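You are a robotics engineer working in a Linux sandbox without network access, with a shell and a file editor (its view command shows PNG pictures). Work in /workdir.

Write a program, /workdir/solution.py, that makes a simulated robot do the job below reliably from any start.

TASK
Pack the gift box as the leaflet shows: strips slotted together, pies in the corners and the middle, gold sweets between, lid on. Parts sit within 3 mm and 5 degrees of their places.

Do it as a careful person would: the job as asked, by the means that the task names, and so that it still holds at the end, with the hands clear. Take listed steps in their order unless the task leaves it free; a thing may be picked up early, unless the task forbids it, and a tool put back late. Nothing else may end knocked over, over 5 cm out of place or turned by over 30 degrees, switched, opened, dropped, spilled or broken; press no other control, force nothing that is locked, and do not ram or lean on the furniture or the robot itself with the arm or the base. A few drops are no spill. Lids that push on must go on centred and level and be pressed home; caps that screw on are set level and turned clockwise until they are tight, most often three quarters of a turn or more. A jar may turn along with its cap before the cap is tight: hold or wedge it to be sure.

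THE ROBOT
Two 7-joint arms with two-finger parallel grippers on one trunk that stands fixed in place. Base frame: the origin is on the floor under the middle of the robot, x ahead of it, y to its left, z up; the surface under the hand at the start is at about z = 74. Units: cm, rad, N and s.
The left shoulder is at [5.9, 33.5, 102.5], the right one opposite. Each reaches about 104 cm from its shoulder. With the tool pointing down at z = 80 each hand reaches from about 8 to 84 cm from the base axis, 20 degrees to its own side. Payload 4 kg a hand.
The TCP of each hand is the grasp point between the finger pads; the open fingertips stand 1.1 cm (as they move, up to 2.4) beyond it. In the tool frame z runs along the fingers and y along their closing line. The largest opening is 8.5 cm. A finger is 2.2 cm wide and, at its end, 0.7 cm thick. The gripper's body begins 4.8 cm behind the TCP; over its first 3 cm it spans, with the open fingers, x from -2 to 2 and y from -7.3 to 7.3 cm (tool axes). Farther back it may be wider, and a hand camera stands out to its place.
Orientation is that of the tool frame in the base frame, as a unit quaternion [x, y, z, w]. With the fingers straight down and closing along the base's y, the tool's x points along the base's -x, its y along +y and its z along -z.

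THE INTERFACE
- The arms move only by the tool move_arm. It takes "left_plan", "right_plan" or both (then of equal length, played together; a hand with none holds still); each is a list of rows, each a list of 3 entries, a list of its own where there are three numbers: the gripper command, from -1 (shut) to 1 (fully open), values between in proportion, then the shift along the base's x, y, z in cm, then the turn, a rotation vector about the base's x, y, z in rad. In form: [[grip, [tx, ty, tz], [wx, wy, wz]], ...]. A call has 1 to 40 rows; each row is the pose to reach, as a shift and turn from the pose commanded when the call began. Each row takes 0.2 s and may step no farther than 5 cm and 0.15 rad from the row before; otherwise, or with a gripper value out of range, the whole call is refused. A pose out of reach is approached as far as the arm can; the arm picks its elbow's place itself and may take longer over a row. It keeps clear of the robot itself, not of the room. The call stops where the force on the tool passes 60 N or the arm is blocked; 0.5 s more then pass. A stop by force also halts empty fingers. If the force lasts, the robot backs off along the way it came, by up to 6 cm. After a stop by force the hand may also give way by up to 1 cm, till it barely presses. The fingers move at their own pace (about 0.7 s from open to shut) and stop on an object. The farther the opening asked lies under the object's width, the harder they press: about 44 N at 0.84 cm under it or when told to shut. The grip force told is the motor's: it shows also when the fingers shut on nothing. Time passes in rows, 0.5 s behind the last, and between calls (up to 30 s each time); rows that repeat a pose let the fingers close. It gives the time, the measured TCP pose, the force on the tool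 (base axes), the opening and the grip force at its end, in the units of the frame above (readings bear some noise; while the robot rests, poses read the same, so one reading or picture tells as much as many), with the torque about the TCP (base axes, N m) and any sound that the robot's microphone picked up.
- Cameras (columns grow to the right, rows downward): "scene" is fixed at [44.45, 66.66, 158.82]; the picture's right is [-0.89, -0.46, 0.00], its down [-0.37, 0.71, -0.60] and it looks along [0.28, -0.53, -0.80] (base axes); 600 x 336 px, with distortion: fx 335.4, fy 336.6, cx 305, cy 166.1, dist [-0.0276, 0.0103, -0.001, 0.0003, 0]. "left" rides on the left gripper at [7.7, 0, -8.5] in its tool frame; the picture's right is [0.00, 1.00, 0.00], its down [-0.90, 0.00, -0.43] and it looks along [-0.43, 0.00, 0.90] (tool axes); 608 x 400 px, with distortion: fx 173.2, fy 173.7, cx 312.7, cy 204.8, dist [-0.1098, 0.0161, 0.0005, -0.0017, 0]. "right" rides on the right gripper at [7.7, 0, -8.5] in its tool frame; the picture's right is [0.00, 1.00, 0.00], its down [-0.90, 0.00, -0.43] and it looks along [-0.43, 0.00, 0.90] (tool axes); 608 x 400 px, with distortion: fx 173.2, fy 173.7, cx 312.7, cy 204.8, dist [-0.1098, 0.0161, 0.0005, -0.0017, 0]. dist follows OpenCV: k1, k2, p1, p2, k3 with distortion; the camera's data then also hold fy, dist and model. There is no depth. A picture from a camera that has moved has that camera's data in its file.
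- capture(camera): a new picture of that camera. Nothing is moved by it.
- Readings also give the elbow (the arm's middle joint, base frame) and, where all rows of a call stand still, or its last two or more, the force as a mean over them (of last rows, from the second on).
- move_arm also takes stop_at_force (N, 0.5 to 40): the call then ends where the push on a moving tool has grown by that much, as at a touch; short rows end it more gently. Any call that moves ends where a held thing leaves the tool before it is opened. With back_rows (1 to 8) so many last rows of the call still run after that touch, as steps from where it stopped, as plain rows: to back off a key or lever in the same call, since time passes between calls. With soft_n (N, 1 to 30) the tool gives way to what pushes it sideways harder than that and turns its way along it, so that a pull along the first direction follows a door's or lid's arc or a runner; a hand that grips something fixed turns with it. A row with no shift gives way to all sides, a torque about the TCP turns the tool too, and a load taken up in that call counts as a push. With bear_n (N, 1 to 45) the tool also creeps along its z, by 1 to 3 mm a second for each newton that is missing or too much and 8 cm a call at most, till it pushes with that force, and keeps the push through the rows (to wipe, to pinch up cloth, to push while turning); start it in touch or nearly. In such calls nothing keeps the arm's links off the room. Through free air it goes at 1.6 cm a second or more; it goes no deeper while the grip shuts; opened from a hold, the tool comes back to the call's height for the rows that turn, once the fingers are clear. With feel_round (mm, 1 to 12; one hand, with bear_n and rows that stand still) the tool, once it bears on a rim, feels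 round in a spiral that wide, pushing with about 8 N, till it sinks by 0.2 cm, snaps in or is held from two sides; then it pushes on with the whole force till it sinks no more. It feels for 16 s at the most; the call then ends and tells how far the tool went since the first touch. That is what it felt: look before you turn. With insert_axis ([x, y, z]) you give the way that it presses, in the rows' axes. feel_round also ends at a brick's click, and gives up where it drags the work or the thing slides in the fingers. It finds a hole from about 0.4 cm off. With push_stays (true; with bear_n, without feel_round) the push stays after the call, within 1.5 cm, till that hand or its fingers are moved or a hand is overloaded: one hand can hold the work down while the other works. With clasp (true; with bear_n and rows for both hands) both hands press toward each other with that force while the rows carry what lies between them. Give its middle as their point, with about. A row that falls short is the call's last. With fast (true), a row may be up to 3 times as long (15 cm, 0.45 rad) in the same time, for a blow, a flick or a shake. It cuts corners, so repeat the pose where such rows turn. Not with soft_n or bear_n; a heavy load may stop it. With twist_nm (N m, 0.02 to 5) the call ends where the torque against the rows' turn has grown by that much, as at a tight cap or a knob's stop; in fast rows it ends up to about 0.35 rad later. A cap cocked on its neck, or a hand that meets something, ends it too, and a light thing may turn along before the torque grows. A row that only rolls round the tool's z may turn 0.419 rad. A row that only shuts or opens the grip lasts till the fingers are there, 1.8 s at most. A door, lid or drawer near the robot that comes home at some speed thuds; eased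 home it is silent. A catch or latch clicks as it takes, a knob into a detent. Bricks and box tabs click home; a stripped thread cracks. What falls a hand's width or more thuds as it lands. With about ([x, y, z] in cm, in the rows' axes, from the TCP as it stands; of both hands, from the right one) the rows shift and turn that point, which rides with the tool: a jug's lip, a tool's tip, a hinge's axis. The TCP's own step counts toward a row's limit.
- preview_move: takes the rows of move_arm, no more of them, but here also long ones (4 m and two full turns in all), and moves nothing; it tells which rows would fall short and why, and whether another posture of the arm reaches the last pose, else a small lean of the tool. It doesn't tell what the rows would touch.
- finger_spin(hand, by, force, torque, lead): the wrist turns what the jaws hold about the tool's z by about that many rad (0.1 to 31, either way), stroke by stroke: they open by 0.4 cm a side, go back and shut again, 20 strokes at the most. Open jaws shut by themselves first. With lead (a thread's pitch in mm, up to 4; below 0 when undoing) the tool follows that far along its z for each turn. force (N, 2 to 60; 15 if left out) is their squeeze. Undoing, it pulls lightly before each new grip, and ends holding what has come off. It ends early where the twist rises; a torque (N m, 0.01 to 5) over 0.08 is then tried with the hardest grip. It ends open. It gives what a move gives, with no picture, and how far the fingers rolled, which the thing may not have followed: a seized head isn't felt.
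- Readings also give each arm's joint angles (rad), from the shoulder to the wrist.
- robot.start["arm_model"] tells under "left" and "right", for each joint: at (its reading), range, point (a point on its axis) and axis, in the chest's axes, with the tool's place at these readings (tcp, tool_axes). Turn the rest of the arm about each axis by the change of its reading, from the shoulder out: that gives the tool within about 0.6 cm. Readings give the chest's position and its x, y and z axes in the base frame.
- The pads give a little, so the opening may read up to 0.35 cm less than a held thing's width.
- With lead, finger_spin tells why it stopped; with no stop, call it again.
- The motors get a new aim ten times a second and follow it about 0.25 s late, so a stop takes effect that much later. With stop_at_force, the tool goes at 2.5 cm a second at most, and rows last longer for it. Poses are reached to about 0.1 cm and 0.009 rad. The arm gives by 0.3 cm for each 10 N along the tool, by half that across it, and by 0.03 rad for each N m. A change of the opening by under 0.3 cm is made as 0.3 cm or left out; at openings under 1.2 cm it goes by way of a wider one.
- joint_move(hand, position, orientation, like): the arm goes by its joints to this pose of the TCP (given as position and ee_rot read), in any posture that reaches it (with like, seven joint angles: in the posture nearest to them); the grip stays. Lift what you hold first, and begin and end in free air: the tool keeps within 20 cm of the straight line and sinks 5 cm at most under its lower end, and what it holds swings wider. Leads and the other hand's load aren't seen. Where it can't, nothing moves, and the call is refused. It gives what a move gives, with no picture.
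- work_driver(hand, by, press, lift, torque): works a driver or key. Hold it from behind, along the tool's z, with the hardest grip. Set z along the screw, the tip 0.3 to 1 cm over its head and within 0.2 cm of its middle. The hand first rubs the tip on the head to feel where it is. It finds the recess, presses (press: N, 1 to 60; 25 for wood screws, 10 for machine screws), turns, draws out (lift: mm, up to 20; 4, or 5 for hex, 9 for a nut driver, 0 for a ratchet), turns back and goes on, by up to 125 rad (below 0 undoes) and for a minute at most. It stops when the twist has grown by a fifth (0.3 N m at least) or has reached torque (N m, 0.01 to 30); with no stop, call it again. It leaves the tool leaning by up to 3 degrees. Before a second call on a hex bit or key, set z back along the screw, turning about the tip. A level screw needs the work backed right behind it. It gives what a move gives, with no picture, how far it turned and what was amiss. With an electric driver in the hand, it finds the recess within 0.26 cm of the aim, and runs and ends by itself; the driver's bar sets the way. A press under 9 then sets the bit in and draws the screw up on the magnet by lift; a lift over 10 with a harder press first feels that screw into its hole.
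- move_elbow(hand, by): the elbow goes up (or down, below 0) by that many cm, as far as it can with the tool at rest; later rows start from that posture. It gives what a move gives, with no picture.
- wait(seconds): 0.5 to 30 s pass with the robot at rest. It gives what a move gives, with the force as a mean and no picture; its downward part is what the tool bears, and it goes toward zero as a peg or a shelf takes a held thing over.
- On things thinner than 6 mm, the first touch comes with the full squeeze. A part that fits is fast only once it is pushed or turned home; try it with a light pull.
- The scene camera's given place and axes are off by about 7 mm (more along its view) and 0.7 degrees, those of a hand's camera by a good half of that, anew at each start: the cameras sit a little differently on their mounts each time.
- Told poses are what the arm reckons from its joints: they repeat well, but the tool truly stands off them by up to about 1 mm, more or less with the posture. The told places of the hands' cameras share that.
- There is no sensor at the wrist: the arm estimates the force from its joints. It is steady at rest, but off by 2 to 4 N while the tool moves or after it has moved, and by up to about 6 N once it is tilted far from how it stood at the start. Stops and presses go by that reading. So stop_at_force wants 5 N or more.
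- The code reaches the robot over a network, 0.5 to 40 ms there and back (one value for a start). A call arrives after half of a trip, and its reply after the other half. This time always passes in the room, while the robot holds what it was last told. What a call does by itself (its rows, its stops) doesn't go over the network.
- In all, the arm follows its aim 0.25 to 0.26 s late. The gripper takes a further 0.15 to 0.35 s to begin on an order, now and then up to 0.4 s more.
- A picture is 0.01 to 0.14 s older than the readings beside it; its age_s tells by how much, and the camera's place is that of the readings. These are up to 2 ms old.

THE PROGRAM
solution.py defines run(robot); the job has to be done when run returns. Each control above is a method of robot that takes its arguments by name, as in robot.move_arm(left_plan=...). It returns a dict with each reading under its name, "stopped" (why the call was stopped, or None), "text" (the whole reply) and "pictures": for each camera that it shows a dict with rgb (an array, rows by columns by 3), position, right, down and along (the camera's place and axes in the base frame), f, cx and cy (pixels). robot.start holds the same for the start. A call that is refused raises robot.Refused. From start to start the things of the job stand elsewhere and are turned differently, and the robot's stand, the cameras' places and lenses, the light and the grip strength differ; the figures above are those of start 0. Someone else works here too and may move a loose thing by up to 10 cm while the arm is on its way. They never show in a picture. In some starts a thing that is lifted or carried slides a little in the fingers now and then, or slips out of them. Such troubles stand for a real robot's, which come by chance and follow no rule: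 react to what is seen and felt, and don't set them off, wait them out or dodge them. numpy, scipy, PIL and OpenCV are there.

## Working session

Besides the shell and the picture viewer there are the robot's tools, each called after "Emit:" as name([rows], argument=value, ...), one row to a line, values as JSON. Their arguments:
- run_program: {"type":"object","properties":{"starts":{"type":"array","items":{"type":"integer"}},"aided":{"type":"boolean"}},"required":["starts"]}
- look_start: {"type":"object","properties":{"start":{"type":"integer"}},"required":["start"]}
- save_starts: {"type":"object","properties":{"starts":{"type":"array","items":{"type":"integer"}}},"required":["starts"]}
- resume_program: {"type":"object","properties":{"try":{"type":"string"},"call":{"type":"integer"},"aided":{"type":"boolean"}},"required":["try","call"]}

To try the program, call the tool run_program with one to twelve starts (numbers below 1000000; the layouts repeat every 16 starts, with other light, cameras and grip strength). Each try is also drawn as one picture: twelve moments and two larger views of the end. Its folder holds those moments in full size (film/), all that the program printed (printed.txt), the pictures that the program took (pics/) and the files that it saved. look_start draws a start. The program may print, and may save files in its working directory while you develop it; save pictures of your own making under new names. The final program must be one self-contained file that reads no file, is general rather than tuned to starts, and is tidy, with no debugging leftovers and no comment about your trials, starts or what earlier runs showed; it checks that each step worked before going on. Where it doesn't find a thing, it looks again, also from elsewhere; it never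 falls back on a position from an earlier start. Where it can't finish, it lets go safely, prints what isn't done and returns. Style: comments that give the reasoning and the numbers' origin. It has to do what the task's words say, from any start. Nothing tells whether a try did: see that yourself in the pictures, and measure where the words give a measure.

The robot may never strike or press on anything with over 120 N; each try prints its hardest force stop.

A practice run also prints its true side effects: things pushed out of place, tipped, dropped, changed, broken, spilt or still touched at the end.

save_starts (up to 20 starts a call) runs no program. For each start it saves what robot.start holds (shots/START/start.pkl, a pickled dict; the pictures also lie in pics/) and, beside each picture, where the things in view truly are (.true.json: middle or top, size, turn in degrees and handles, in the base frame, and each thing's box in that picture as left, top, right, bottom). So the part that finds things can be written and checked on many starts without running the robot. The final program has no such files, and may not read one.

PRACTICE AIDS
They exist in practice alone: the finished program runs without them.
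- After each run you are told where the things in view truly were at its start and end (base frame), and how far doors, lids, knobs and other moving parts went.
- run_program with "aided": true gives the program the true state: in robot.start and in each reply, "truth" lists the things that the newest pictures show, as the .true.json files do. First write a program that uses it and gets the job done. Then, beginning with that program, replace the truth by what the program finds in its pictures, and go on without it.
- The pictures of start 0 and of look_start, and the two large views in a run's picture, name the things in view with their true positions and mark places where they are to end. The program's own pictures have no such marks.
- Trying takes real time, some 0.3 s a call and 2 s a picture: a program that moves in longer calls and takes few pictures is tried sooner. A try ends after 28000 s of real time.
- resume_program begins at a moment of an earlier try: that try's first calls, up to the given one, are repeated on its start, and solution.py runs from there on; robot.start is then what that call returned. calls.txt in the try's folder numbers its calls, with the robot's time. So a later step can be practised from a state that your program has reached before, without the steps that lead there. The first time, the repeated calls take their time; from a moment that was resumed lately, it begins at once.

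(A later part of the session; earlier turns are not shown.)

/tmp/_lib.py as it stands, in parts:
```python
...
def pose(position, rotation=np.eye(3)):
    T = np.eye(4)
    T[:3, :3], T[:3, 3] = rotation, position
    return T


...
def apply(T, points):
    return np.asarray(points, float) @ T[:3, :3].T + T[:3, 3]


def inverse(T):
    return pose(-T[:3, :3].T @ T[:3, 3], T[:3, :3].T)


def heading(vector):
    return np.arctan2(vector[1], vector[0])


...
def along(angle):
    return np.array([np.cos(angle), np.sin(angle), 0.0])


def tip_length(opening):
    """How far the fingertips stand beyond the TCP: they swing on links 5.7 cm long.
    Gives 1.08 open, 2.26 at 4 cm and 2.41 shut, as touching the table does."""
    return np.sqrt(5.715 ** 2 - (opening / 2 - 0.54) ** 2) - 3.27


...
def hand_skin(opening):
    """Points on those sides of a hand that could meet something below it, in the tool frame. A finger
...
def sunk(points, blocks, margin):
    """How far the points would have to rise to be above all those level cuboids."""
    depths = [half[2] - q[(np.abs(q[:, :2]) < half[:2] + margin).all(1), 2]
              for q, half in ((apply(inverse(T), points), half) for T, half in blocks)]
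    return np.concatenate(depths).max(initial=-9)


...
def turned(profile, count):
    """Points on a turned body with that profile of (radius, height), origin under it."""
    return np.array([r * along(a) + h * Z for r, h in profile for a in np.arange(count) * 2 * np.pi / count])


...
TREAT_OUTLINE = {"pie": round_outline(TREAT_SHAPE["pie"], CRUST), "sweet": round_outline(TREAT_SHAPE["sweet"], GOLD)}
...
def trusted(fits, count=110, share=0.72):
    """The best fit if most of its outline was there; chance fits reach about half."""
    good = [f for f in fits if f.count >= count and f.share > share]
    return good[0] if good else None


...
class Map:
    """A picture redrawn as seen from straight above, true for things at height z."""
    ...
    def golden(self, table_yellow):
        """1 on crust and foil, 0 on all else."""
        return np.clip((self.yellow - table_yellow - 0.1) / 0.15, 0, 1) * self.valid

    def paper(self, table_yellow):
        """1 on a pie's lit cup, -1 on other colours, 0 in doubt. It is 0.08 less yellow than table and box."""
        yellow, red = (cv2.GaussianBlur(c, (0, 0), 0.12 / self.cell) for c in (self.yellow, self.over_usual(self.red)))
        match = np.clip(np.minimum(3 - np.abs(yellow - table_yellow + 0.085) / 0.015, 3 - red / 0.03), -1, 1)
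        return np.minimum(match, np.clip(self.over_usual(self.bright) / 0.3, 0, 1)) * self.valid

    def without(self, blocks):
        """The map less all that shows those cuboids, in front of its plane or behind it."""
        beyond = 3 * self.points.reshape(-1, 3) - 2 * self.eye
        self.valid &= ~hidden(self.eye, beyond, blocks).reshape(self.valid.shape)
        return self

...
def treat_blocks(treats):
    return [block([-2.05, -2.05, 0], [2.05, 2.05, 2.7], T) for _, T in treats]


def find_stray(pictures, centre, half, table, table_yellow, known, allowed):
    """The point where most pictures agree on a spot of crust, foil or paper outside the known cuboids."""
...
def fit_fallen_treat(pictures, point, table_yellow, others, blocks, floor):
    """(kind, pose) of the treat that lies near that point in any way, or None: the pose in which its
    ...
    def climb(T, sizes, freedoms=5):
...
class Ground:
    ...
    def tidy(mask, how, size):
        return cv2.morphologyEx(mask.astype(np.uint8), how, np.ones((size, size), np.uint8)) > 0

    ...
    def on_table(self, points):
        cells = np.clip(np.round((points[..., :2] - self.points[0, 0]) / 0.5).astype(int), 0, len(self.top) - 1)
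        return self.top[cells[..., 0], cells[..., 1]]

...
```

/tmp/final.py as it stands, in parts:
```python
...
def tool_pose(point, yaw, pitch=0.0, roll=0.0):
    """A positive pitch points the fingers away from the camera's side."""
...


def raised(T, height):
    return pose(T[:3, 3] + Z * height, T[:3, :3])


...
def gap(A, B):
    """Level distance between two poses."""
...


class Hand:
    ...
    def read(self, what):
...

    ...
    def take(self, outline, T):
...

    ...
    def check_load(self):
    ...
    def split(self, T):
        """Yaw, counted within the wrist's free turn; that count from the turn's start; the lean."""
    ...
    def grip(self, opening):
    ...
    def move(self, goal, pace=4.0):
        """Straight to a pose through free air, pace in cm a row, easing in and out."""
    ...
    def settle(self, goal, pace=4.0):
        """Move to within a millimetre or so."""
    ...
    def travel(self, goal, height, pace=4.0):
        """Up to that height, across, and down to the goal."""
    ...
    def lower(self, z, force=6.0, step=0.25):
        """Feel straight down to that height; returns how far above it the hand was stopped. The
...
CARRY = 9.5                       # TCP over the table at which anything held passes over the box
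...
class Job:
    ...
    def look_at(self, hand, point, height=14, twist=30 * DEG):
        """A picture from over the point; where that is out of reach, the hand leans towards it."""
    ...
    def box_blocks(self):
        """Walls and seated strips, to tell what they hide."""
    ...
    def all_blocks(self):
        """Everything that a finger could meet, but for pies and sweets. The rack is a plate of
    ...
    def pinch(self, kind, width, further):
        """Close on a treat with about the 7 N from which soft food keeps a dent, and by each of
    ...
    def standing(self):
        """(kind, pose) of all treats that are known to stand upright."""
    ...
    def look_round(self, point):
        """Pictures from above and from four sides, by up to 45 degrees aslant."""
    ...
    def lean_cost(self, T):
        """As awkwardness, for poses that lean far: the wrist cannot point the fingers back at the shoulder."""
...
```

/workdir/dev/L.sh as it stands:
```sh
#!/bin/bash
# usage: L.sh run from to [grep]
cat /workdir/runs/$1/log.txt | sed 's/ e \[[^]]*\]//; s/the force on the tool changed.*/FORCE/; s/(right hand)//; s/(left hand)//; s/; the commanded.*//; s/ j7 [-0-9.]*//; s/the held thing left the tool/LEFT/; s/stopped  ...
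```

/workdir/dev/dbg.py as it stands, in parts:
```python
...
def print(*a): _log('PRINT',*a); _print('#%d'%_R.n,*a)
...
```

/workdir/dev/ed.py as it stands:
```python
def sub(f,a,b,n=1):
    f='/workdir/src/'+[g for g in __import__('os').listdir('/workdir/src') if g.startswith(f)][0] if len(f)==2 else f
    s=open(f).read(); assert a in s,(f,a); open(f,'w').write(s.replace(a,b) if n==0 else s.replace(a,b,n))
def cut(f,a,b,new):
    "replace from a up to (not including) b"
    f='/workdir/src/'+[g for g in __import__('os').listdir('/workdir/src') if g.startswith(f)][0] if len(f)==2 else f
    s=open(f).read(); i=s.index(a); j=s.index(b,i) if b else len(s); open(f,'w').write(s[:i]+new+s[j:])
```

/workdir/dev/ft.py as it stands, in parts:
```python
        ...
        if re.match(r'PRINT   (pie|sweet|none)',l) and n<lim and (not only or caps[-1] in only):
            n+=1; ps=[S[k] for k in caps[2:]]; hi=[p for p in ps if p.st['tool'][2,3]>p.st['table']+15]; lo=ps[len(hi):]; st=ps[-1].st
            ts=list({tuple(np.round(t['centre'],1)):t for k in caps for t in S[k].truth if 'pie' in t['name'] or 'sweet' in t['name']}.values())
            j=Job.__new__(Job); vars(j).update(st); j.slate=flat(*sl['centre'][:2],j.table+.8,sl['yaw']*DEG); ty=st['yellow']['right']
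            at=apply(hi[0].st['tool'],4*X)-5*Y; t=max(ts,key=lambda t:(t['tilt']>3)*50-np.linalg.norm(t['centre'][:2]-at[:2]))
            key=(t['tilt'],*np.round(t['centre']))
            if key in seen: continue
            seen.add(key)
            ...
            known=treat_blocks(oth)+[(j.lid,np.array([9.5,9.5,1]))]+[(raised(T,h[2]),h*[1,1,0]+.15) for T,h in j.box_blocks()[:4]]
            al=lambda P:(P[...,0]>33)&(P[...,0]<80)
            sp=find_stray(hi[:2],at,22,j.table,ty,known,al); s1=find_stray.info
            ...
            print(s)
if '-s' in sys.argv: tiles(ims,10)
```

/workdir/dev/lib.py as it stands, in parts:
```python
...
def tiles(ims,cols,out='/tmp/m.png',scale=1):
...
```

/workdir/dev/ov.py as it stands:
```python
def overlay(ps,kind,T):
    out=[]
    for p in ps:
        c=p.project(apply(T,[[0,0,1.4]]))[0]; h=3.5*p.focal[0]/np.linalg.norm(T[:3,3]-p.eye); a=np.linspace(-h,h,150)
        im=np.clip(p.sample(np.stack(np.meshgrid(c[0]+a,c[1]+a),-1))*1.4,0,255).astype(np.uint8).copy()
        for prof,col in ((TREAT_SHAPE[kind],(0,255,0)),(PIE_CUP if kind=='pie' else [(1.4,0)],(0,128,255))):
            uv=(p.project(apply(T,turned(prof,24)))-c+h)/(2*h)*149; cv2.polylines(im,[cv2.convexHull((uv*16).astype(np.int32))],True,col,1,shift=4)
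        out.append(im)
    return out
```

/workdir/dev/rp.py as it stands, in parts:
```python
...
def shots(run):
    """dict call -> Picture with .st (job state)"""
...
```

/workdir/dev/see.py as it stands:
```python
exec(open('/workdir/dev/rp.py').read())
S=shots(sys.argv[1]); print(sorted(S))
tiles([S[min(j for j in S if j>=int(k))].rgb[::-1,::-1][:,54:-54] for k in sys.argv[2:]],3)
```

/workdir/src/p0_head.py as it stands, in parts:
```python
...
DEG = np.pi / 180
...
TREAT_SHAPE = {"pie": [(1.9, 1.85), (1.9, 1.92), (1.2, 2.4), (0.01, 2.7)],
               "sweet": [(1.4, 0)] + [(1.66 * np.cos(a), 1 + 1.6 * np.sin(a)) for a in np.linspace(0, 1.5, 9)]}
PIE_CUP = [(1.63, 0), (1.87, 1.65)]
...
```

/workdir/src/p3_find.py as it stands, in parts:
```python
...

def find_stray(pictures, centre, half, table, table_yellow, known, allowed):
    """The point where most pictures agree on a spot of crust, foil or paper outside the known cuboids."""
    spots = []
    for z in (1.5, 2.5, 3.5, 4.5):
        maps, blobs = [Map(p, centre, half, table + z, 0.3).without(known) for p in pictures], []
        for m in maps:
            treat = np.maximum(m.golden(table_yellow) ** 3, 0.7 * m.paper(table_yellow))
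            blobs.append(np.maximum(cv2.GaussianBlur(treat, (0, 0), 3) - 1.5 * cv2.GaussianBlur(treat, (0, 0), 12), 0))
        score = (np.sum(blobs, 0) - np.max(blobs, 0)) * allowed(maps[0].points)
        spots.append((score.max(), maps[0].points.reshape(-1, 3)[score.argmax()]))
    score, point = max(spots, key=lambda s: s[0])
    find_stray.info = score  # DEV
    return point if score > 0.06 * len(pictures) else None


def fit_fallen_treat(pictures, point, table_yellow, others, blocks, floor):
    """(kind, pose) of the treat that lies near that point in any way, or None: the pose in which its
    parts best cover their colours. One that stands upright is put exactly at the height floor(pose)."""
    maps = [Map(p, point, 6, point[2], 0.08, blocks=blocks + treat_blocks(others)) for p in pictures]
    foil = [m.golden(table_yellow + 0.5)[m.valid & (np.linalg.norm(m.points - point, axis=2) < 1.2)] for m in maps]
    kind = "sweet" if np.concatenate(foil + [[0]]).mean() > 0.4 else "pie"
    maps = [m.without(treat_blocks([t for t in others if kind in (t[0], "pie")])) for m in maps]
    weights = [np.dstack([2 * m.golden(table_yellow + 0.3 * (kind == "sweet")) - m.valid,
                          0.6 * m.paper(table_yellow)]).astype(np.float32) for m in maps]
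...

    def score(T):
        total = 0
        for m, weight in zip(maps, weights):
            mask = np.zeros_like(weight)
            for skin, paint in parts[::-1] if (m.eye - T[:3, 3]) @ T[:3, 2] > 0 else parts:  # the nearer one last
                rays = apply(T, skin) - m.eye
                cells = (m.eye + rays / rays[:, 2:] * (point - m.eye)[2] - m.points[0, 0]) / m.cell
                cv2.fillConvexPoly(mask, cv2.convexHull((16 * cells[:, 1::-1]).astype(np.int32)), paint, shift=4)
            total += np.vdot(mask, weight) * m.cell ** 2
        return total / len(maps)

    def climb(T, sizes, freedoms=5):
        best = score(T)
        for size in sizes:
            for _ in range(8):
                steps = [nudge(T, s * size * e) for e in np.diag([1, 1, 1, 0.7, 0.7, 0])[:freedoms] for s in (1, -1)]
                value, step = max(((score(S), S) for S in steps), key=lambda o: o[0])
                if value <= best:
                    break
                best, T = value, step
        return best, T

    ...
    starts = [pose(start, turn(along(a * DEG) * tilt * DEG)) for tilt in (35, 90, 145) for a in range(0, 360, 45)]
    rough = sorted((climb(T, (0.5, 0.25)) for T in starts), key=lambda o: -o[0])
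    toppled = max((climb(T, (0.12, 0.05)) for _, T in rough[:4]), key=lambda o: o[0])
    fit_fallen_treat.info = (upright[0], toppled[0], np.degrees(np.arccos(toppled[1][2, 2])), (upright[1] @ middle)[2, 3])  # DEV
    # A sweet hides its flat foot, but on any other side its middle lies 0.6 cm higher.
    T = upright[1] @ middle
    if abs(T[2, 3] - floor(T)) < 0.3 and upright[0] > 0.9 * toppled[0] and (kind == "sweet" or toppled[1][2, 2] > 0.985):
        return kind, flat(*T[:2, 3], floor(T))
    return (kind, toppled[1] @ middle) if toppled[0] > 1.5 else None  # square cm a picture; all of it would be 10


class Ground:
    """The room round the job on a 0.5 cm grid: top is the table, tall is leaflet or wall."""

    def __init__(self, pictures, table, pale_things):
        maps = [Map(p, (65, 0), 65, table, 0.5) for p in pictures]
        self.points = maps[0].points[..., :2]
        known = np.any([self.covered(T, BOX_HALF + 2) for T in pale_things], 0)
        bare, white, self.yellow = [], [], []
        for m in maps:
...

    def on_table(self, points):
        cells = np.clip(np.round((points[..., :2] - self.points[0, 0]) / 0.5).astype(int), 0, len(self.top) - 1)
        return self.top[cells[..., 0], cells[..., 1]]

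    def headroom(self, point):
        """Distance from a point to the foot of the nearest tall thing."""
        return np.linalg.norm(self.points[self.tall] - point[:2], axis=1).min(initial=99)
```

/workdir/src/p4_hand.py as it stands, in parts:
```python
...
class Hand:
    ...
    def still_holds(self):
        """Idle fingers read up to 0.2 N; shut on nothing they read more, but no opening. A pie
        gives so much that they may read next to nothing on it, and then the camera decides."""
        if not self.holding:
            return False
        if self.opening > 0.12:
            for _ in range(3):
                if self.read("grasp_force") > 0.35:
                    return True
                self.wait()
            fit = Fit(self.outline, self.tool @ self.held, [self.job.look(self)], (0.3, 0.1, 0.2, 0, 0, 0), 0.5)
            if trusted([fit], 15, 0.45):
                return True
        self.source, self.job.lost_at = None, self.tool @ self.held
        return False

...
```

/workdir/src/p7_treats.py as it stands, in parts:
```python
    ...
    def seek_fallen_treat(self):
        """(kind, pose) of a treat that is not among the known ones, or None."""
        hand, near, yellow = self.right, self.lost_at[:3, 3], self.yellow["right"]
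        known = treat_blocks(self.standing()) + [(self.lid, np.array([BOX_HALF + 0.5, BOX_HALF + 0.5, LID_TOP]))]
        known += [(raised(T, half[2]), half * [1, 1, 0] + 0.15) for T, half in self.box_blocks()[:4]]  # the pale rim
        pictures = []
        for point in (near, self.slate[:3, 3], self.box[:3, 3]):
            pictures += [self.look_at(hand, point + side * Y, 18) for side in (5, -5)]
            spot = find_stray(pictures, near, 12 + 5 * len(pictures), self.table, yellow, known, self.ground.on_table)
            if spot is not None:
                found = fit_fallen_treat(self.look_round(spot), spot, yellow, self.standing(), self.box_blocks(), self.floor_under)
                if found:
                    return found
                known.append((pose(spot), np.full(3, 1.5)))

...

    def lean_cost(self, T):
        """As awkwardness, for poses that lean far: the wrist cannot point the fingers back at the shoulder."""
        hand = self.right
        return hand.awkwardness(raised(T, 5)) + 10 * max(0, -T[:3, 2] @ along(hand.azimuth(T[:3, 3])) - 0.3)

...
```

```bash
cd /workdir && W=130 dev/L.sh 032_start25 20 40;  W=130 dev/L.sh 032_start25 41 76 | grep -v "^   #"; W=130 dev/L.sh 032_start25 213 242;  python3 dev/see.py 032_start25 38 55 64 191 205 253 >/dev/null
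```

```text
PRINT   pie box [0.6, 0.9, 2.3] tilt 139 est 130 err 0.19
  INFO [0.,5.73,130.05,75.08]
>> pick_fallen_treat #20
   #21 t414 r 2 [0.,0.,0.99] -> [39.82,-0.76,84.45] w5.20/5.21 g0.0 F [-0.3,-0.9,-0.4] 
   #22 t416 r 6 [2.89,18.01,0.01] -> [42.66,17.27,84.45] w5.20/5.21 g0.1 F [-0.6,-1.,0.7] 
   #23 t417 r 2 [0.01,-0.,-2.63] -> [42.68,17.23,81.82] w5.20/5.21 g0.0 F [-0.6,-1.5,-0.1] 
   #24 t418 r 1 [0.,0.01,-0.49] -> [42.72,17.3,81.35] w5.20/5.21 g0.0 F [-1.1,-1.7,-0.2] 
   #25 t421 r 13 [-0.,-0.,-3.] -> [42.68,17.28,78.3] w5.20/5.21 g0.1 F [0.,-1.1,0.2] 
   #26 t422 r 1 [0.,0.,0.] -> [42.67,17.27,78.39] w4.10/4.17 g1.8 F [-0.1,-0.5,0.7] 
   #27 t423 r 1 [0.,0.,0.] -> [42.68,17.28,78.4] w3.90/3.95 g2.1 F [0.,-0.7,0.4] 
>> stand_up #30
   #31 t431 r 4 [0.,0.,6.14] -> [42.69,17.29,84.52] w3.90/3.84 g0.1 F [0.1,-0.2,0.9] 
   #32 t434 r 15 [4.43,-24.41,-0.01] -> [47.11,-7.19,84.51] w3.90/3.84 g0.1 F [0.9,-1.2,0.3] 
   #33 t435 r 2 [0.,0.01,-2.57] -> [47.1,-7.2,81.92] w3.90/3.84 g0.0 F [1.,0.,0.7] 
   #34 t438 r 12 [-0.,-0.,-3.] -> [47.13,-7.19,78.92] w3.90/3.84 g0.0 F [0.6,0.1,1.7] 
  INHAND slate board [4.87,-5.47,2.73] tilt 0 turn -48.0
  FIT still_holds pie n3 s0.05 [46.31,-6.96,77.62] step [-0.25,-0.06,-0.01,,0.03] E [0.09,-9.34,-2.77] tilt 0 
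PRINT a pie: it has slipped out of the fingers
   #39 t442 r 1 [0.,0.,0.] -> [47.14,-7.17,78.95] w4.24/4.23 g0.2 F [0.6,0.1,1.8] 
   #40 t444 r 4 [0.,0.,4.56] -> [47.08,-7.09,83.49] w4.24/4.23 g0.0 F [0.3,-0.2,0.9] 
>> mend_treats #40
>> take_stock #40
  FIT treat_in pie n60 s1.00 [48.68,20.87,74.48] step [0.05,0.24,,0.,-0.27] E [-0.08,-0.07,0.07] tilt 0 
  FIT treat_in pie n58 s0.97 [46.83,9.61,74.48] step [0.06,0.1,,0.,-0.2] E [-0.03,-0.01,0.07] tilt 0 
PRINT   pie box [24.1, -24.5, 2.1] tilt 0 est 148 err 15.58
  INFO [-2.47,1.9,148.42,66.2]
>> pick_fallen_treat #71
PRINT   pie box [-0.8, 0.5, 2.4] tilt 80 est 80 err 0.21
  INFO [-2.67,4.32,80.05,65.24]
>> pick_fallen_treat #213
   #214 t668 r 2 [0.,0.,0.99] -> [34.88,-2.17,84.47] w5.08/5.12 g0.0 F [-0.8,0.9,0.2] 
   #215 t672 r 19 [6.64,19.79,0.] -> [41.56,17.58,84.47] w5.08/5.12 g0.1 F [-3.1,-1.5,-0.9] 
   #216 t673 r 2 [-0.01,0.01,-2.47] -> [41.5,17.6,81.99] w5.08/5.12 g0.1 F [-1.,-0.5,-0.2] 
   #217 t674 r 1 [0.,0.,-0.5] -> [41.54,17.57,81.51] w5.08/5.12 g0.0 F [-1.1,-0.8,0.] 
   #218 t677 r 13 [-0.,-0.,-3.] -> [41.53,17.64,78.5] w5.08/5.12 g0.1 F [-0.2,-1.3,-0.2] 
   #219 t678 r 1 [0.,0.,0.] -> [41.5,17.65,78.52] w3.98/4.12 g1.9 F [-1.2,-0.9,0.] 
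   #220 t679 r 1 [0.,0.,0.] -> [41.49,17.66,78.53] w3.78/3.92 g2.8 F [-1.2,-0.9,0.2] 
>> stand_up #223
   #224 t687 r 4 [0.,0.,5.97] -> [41.5,17.6,84.51] w3.78/3.81 g0.0 F [-0.9,-0.6,-0.6] 
   #225 t690 r 10 [5.7,-24.63,-0.01] -> [47.23,-7.,84.5] w3.78/3.81 g0.0 F [-0.3,-0.6,1.4] 
   #226 t691 r 2 [-0.,-0.01,-2.37] -> [47.24,-7.03,82.07] w3.78/3.81 g0.0 F [0.5,0.2,1.8] 
   #227 t694 r 12 [-0.,-0.,-2.99] -> [47.26,-7.02,79.1] w3.78/3.81 g0.1 F [1.5,-1.1,2.5] 
  INHAND slate board [5.1,-5.38,2.8] tilt 0 turn -48.0
  FIT still_holds pie n21 s0.49 [47.26,-7.32,75.92] step [0.05,-0.01,0.06,,0.03] E [-0.86,-8.98,-1.07] tilt 0 
   #232 t698 r 1 [0.,0.,0.] -> [47.26,-7.02,79.1] w5.01/5.01 g0.0 F [1.4,-1.3,2.7] 
   #233 t699 r 5 [0.,0.,5.] -> [47.15,-6.99,84.15] w5.01/5.01 g0.1 F [0.4,-1.4,1.8] 
>> take_stock #233
   #234 t701 r 2 [0.,0.,1.35] -> [47.28,-7.04,85.43] w8.50/8.51 g0.1 F [0.7,0.4,0.1] 
   #235 t704 r 11 [-7.37,26.39,-0.49] -> [39.79,19.41,84.97] w8.50/8.51 g0.1 F [-0.4,-1.5,0.5] 
  FIT treat_in pie n32 s0.53 [48.96,20.09,74.48] step [-0.04,0.24,,0.,-0.] E [-0.06,0.01,0.07] tilt 0 
  FIT treat_in pie n58 s0.97 [46.3,9.06,74.48] step [0.14,0.16,,0.,-0.17] E [-0.1,-0.06,0.07] tilt 0 
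   #237 t704 r 1 [0.,0.,0.5] -> [39.9,19.4,85.46] w8.50/8.51 g0.1 F [-1.,-1.7,0.] 
   #238 t707 r 10 [14.06,-27.47,6.51] -> [53.98,-8.13,91.98] w8.50/8.51 g0.0 F [0.2,-1.1,1.3] 
   #240 t708 r 4 [-5.16,9.44,0.] -> [48.74,1.37,92.02] w8.50/8.51 g0.0 F [-0.8,-1.7,0.8] 
   #242 t710 r 4 [0.62,-10.33,-0.01] -> [49.33,-9.01,91.96] w8.50/8.51 g0.0 F [-0.3,0.6,0.4] 
```

View /tmp/m.png

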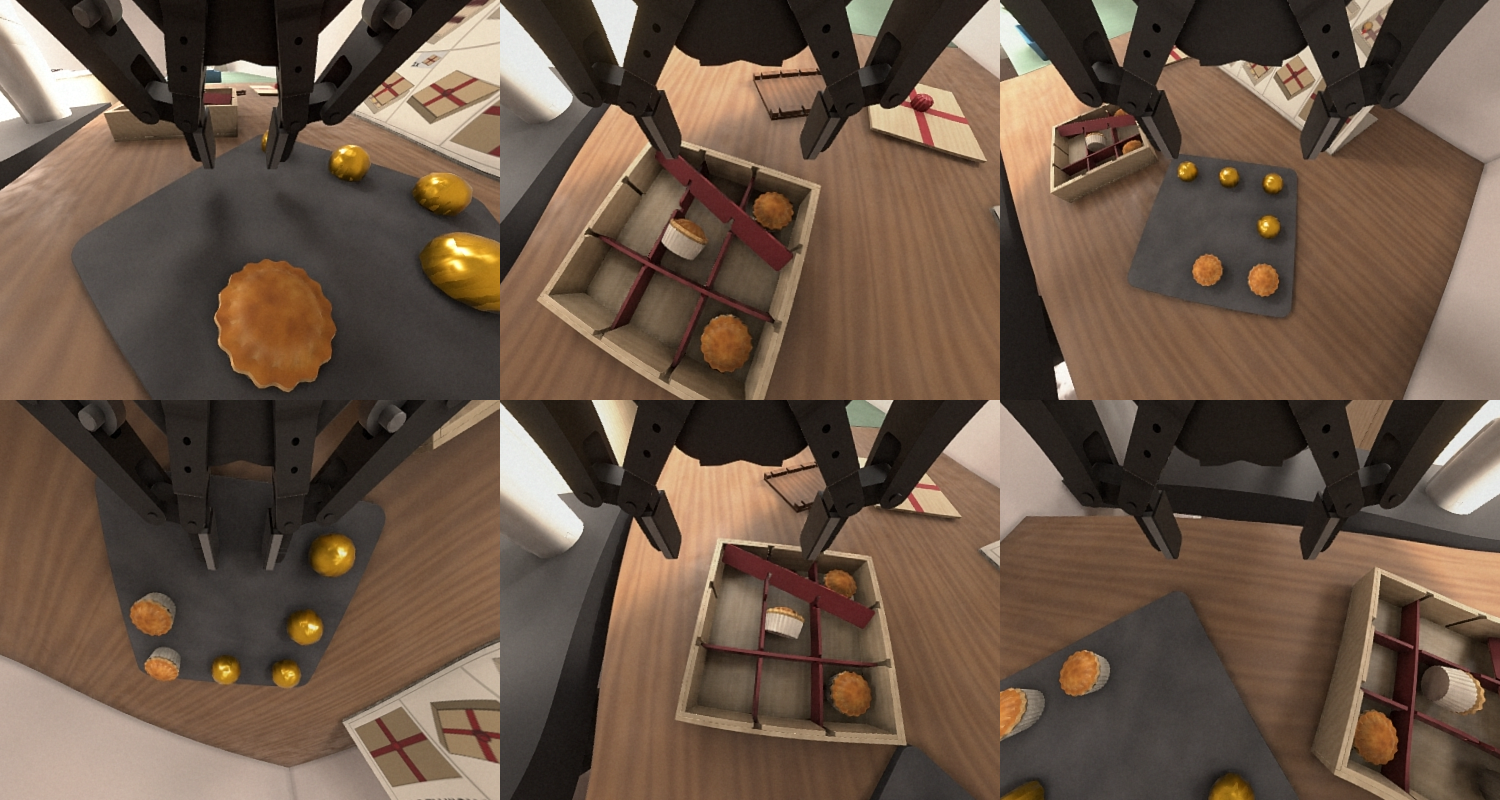

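```bash
cd /workdir && grep INFO runs/032_start25/log.txt; cat > /tmp/c.py <<'E'
exec(open('/workdir/dev/rp.py').read())
S=shots('032_start25'); ims=[]
L=[S[min(j for j in S if j>=k)] for k in (50,64)]
for run in ('030_start44','030_start54','030_start55','030_start49'):
    R=shots(run); log=open('runs/'+run+'/log.txt').read().split('\n'); k=[int(l.split('#')[1]) for l in log if l.startswith('>> pick_treat')][1]; L.append(R[min(j for j in R if j>k)])
A=[];B=[]
for p in L:
    m=Map(p,p.eye+[0,5,0],36,76,.3); ty=p.st['yellow']['right']; A.append(m.rgb*m.valid[...,None]); B.append(np.dstack([m.golden(ty)**3*255,np.maximum(m.paper(ty),0)*255,m.valid*60]))
tiles(A+B,6)
E
python3 /tmp/c.py
```

```text
  INFO [0.,5.73,130.05,75.08]
  INFO [-2.47,1.9,148.42,66.2]
  INFO [-3.89,2.86,148.04,64.72]
  INFO [-2.67,4.32,80.05,65.24]
  INFO [-4.12,15.37,127.14,65.58]
```

View /tmp/m.png

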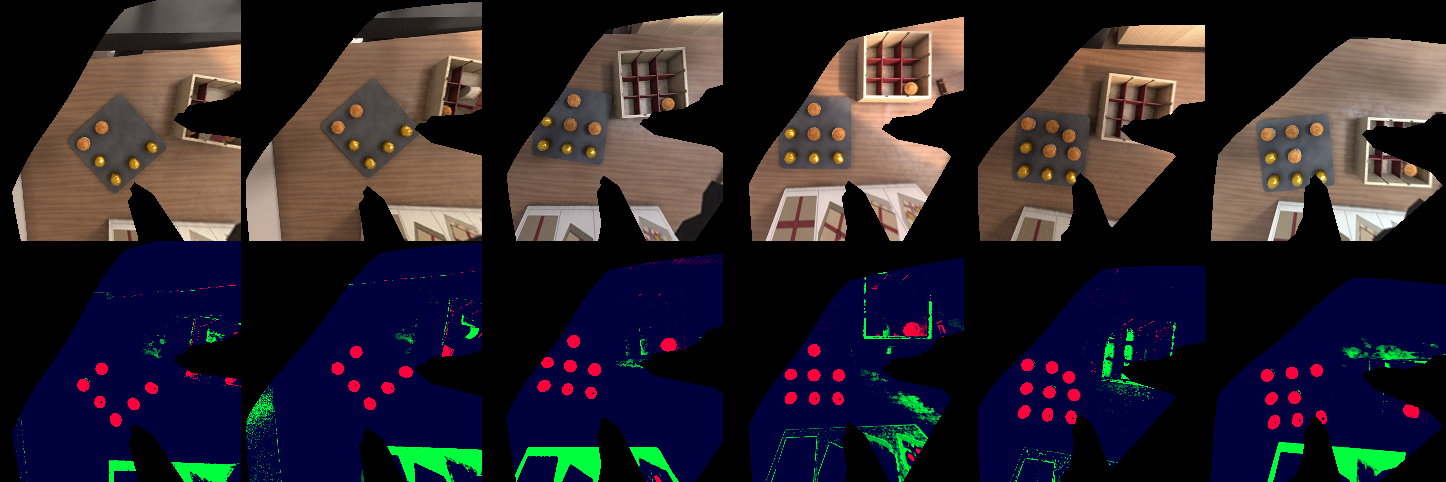

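```bash
cd /workdir && python3 - <<'E'
exec(open('dev/ed.py').read())
cut('p3','def find_stray(','def fit_fallen_treat','''def find_strays(pictures, centre, half, table, table_yellow, known, allowed):
    """The three points, best first, where the pictures agree most on a spot of crust, foil or paper
    outside the known cuboids. Each point's best picture is left out, as glare shows in just one."""
    points, scores = [], []
    for z in (1.5, 2.5, 3.5, 4.5):
        maps, blobs = [Map(p, centre, half, table + z, 0.3).without(known) for p in pictures], []
        for m in maps:
            treat = np.maximum(m.golden(table_yellow) ** 3, 0.7 * m.paper(table_yellow))
            blobs.append(np.maximum(cv2.GaussianBlur(treat, (0, 0), 3) - 1.5 * cv2.GaussianBlur(treat, (0, 0), 12), 0))
        views = np.maximum(np.sum([m.valid for m in maps], 0) - 1, 3)
        points.append(maps[0].points)
        scores.append((np.sum(blobs, 0) - np.max(blobs, 0)) / views * allowed(maps[0].points))
    points, scores = np.reshape(points, (-1, 3)), np.ravel(scores)
    for _ in range(3):
        if scores.max() > 0.05:
            point = points[scores.argmax()]
            find_strays.info = scores.max()  # DEV
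            scores[np.linalg.norm((points - point)[:, :2], axis=1) < 3.5] = 0
            yield point


''')
cut('p3','    def score(T):','    def climb(','''    def painted(T, m):
        mask = np.zeros((*m.valid.shape, 2), np.float32)
        for skin, paint in parts[::-1] if (m.eye - T[:3, 3]) @ T[:3, 2] > 0 else parts:  # the nearer one last
            rays = apply(T, skin) - m.eye
            cells = (m.eye + rays / rays[:, 2:] * (point - m.eye)[2] - m.points[0, 0]) / m.cell
            cv2.fillConvexPoly(mask, cv2.convexHull((16 * cells[:, 1::-1]).astype(np.int32)), paint, shift=4)
        return mask

    def score(T):
        """Square cm a picture that are covered rightly, less those covered wrongly."""
        if np.linalg.norm(T[:3, 3] - point) > 3:
            return -99
        return np.mean([np.vdot(painted(T, m), weight) * m.cell ** 2 for m, weight in zip(maps, weights)])

''')
cut('p3','    return (kind, toppled[1] @ middle) if','class Ground','''    # Glare can pass for paper, but however a pie lies, the rim of its crust shows from some side.
    crust = np.concatenate([weight[..., 0][m.valid & (painted(toppled[1], m)[..., 0] > 0)] for m, weight in zip(maps, weights)])
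    fit_fallen_treat.info += (crust.mean(),)  # DEV
    return (kind, toppled[1] @ middle) if toppled[0] > 1 and crust.size and crust.mean() > -0.4 else None


''')
cut('p3','    def on_table(self','    def headroom','''    def on_table(self, points):
        """Which points are over the table and at least 2 cm from its edges."""
        cells = np.clip(np.round((points[..., :2] - self.points[0, 0]) / 0.5).astype(int), 0, len(self.top) - 1)
        return self.tidy(self.top, cv2.MORPH_ERODE, 9)[cells[..., 0], cells[..., 1]]

''')
cut('p7','        pictures = []\n        for point in (near','    def lean_cost','''        pictures = [self.look_at(hand, point + side * Y, 18)
                    for point in (self.slate[:3, 3], near, self.box[:3, 3]) for side in (-5, 5)]
        for spot in find_strays(pictures, (self.slate + self.box)[:3, 3] / 2, 39, self.table, yellow, known, self.ground.on_table):
            found = fit_fallen_treat(self.look_round(spot), spot, yellow, self.standing(), self.box_blocks(), self.floor_under)
            if found:
                return found

    def pick_fallen_treat(self, kind, treat):
        """Take a treat at its widest, from as near to its top side as there is room for."""
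        hand, blocks = self.right, self.all_blocks() + treat_blocks(self.standing())
        body = apply(treat, turned(TREAT_SHAPE[kind] + PIE_CUP * (kind == "pie"), 48))
        waist = apply(treat, max(TREAT_SHAPE[kind])[1] * Z)
        options = []
        for yaw, play in itertools.product(heading(treat[:3, 2]) + np.arange(0, 360, 15) * DEG, (1.2, 0.5)):
            across = along(yaw + np.pi / 2)
            spread = (body - waist) @ across
            full, middle = np.ptp(spread), waist + across * (spread.max() + spread.min()) / 2
            # The fingers need room all the way in, or they would clamp a strip along with the treat.
            skin = np.vstack([hand_skin(full + play), hand_skin(full - 0.4)])
            for pitch in np.arange(-45, 31, 15) * DEG:
                T = tool_pose(middle, yaw, pitch) @ pose(Z * (0.8 - tip_length(full)))
                T = raised(T, max(0, 0.15 + sunk(apply(T, skin), blocks, 0.15)))
                x, y, z = apply(inverse(T), body).T
                y = np.r_[0, y[(np.abs(x) < 1) & (z < tip_length(full))]]  # what the pads can reach of it
                options.append((self.lean_cost(T) + np.arccos(np.clip(-T[:3, 2] @ treat[:3, 2], -1, 1)) + 0.3 / play
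                                + (apply(T, tip_length(full) * Z) - waist)[2] + 5 * (full - np.ptp(y))
                                + 2 * abs(across @ treat[:3, 2])
                                + sum(gap(T, old) < 1 and abs(across @ old[:3, 1]) > 0.95 for old in self.tried),
                                T, np.ptp(y), full + play))
        _, grip, width, hand.asked = min(options, key=lambda o: o[0])
        self.tried.append(grip)
        hand.travel(raised(grip, 3.5), self.table + CARRY + 1)
        hand.settle(raised(grip, 3))
        if hand.lower(grip[2, 3], force=5) > 0.1:
            hand.move(raised(hand.tool, 0.1))
        self.pinch(kind, width + 0.1, np.arange(0, 0.7, 0.15))
        hand.take(TREAT_OUTLINE[kind], treat)
        hand.move(raised(hand.aim, 4), 1)
        hand.check_load()

''')
sub('p4','if trusted([fit], 15, 0.45):','if trusted([fit], 15, 0.55):')
E
python3 - <<'E'
s=open('/workdir/dev/ft.py').read()
a=s.index("            al=lambda"); b=s.index("if '-s' in")
s=s[:a]+'''            al=lambda P:(P[...,0]>30)&(P[...,0]<78)
            sps=[(sp,find_strays.info) for sp in find_strays(hi,(j.slate+j.box)[:3,3]/2,39,j.table,ty,known,al)]
            s='%s #%d %s tilt %d spots '%(run[-2:],caps[-1],t['name'][-5:],t['tilt'])+' '.join('%.2f/%.1f'%(v,np.linalg.norm(sp-t['centre'])) for sp,v in sps)
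            groups=[]
            for p in lo:
                if p.st['tool'][2,3]>j.table+10.3: groups.append([])
                groups[-1].append(p)
            for g in groups:
                c=apply(g[0].st['tool'],4*X); c[2]=j.table+2.5; sp=min([x for x,_ in sps if np.linalg.norm((x-c)[:2])<3] or [c],key=lambda x:np.linalg.norm(x-c))
                r=fit_fallen_treat(g,sp,ty,oth,j.box_blocks(),j.floor_under); s+=' | n%d '%len(g)+str(np.round(fit_fallen_treat.info,1).tolist())
                if r: s+=' %s est %.0f err %s'%(r[0],np.degrees(np.arccos(r[1][2,2])),(apply(r[1],1.33*Z)-t['centre']).round(2).tolist()); ims+=(overlay(g,*r)+[np.zeros((1,1,3))]*5)[:5]
            print(s)
'''+s[b:]
s=s.replace("lo=ps[len(hi):]","lo=[p for p in ps if p not in hi]").replace("if key in seen: continue","if key in seen and '-a' not in sys.argv: continue").replace("at=apply(hi[0].st['tool'],4*X)-5*Y","at=apply(([p for p in lo if p.st['tool'][2,3]>j.table+10.3] or hi)[-1].st['tool'],4*X)")
open('/workdir/dev/ft.py','w').write(s)
E
N=3 python3 dev/ft.py runs/031_start25;  python3 dev/ft.py runs/032_start25 -a; grep -h "FIT still_holds" runs/0[23]*/log.txt | awk '{print $3,$4,$5}' | tr '\n' ';'
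```

```text
25 #43 e pie tilt 0 spots 0.23/0.3 0.11/29.5 0.10/26.5 | n5 [10.6, 10.7, 2.0, 74.7] pie est 0 err [0.01, 0.02, -0.09]
25 #114 e pie tilt 0 spots 0.23/0.2 0.11/33.4 0.10/30.2 | n5 [11.0, 11.0, 2.7, 74.0] pie est 0 err [0.01, 0.08, -0.09]
25 #183 e pie tilt 139 spots 0.16/0.2 0.06/31.1 0.06/13.8 | n4 [0.0, 0.0, 140.0, 74.3, 1.0]
25 #20 e pie tilt 139 spots 0.15/0.2 0.07/14.0 0.06/30.8 | n5 [-6.5, 5.8, 129.7, 74.3, 0.0] pie est 130 err [-0.05, 0.17, -0.08]
25 #71 e pie tilt 80 spots 0.22/45.5 0.21/42.3 0.18/42.3 | n5 [-7.9, -0.6, 130.9, 72.7, -0.1] | n3 [-10.1, -0.4, 147.0, 74.7, -1.0]
25 #142 e pie tilt 80 spots 0.09/27.1 0.06/21.1 | n2 [-9.9, 1.8, 145.6, 72.7, -1.0]
25 #213 e pie tilt 80 spots 0.11/4.5 0.07/36.2 0.06/24.7 | n5 [-7.3, -0.2, 101.3, 72.2, -0.2]
25 #260 e pie tilt 80 spots 0.18/4.8 0.13/5.2 0.13/24.2 | n5 [-10.0, -3.3, 138.4, 74.6, -0.9] | n1 [-8.9, -4.6, 70.3, 72.7, -1.0]
card n13 s0.20;card n19 s0.27;card n17 s0.26;pie n2 s0.04;pie n6 s0.12;pie n4 s0.09;pie n0 s0.00;sweet n0 s0.00;sweet n1 s0.02;sweet n0 s0.00;pie n6 s0.13;pie n2 s0.04;pie n0 s0.00;pie n3 s0.05;pie n0 s0.00;pie n21 s0.49;
```

```bash
cd /workdir && wc -l src/*.py && ls dev runs | head -120 && cat dev/mk.sh
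```

```text
   35 src/p0_head.py
  145 src/p1_geom.py
  159 src/p2_fit.py
  311 src/p3_find.py
  220 src/p4_hand.py
  318 src/p5_job.py
  225 src/p6_strips.py
  267 src/p7_treats.py
  125 src/p8_lid.py
   64 src/p9_whole.py
 1869 total
dev:
L.sh
base.py
cal1.py
cen.py
dbg.py
drop.py
e1.py
e10.py
e2.py
e3.py
e4.py
e5.py
e6.py
e7.py
e8.py
e9.py
ed.py
final_030.py
ft.py
lib.py
meas1.py
meas2.py
meas3.py
mk.sh
mont.py
ortho.py
ov.py
pinch.py
res.py
rp.py
see.py
slides.py
state.py
tr.py
vis.py

runs:
002_start0
003_start1
004_start1
005_start1
006_start1
007_start1
008_start1
009_start1
010_start14
010_start7
011_start1
011_start10
011_start11
011_start12
011_start13
011_start2
011_start3
011_start4
011_start5
011_start6
011_start8
011_start9
012_start3
013_start3
014_start3
015_start3
015_start5
016_start3
017_start3
018_start3
019_start3
020_start3
021_start3
022_start5
023_start5
023_start7
024_start17
024_start18
024_start20
024_start22
024_start24
024_start25
024_start26
024_start28
025_start26
026_start15
026_start25
026_start30
027_start25
028_start32
028_start33
028_start34
028_start35
028_start36
028_start37
028_start38
028_start39
028_start40
028_start42
028_start43
028_start45
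029_start25
030_start41
030_start44
030_start46
030_start47
030_start48
030_start49
030_start51
030_start54
030_start55
030_start59
030_start61
030_start64
031_start25
032_start25
#!/bin/bash
cd /workdir; cat src/p*.py > /tmp/final.py; cat /tmp/final.py dev/dbg.py $@ > solution.py; python3 -m py_compile solution.py && python3 -m pyflakes /tmp/final.py 2>/dev/null
```

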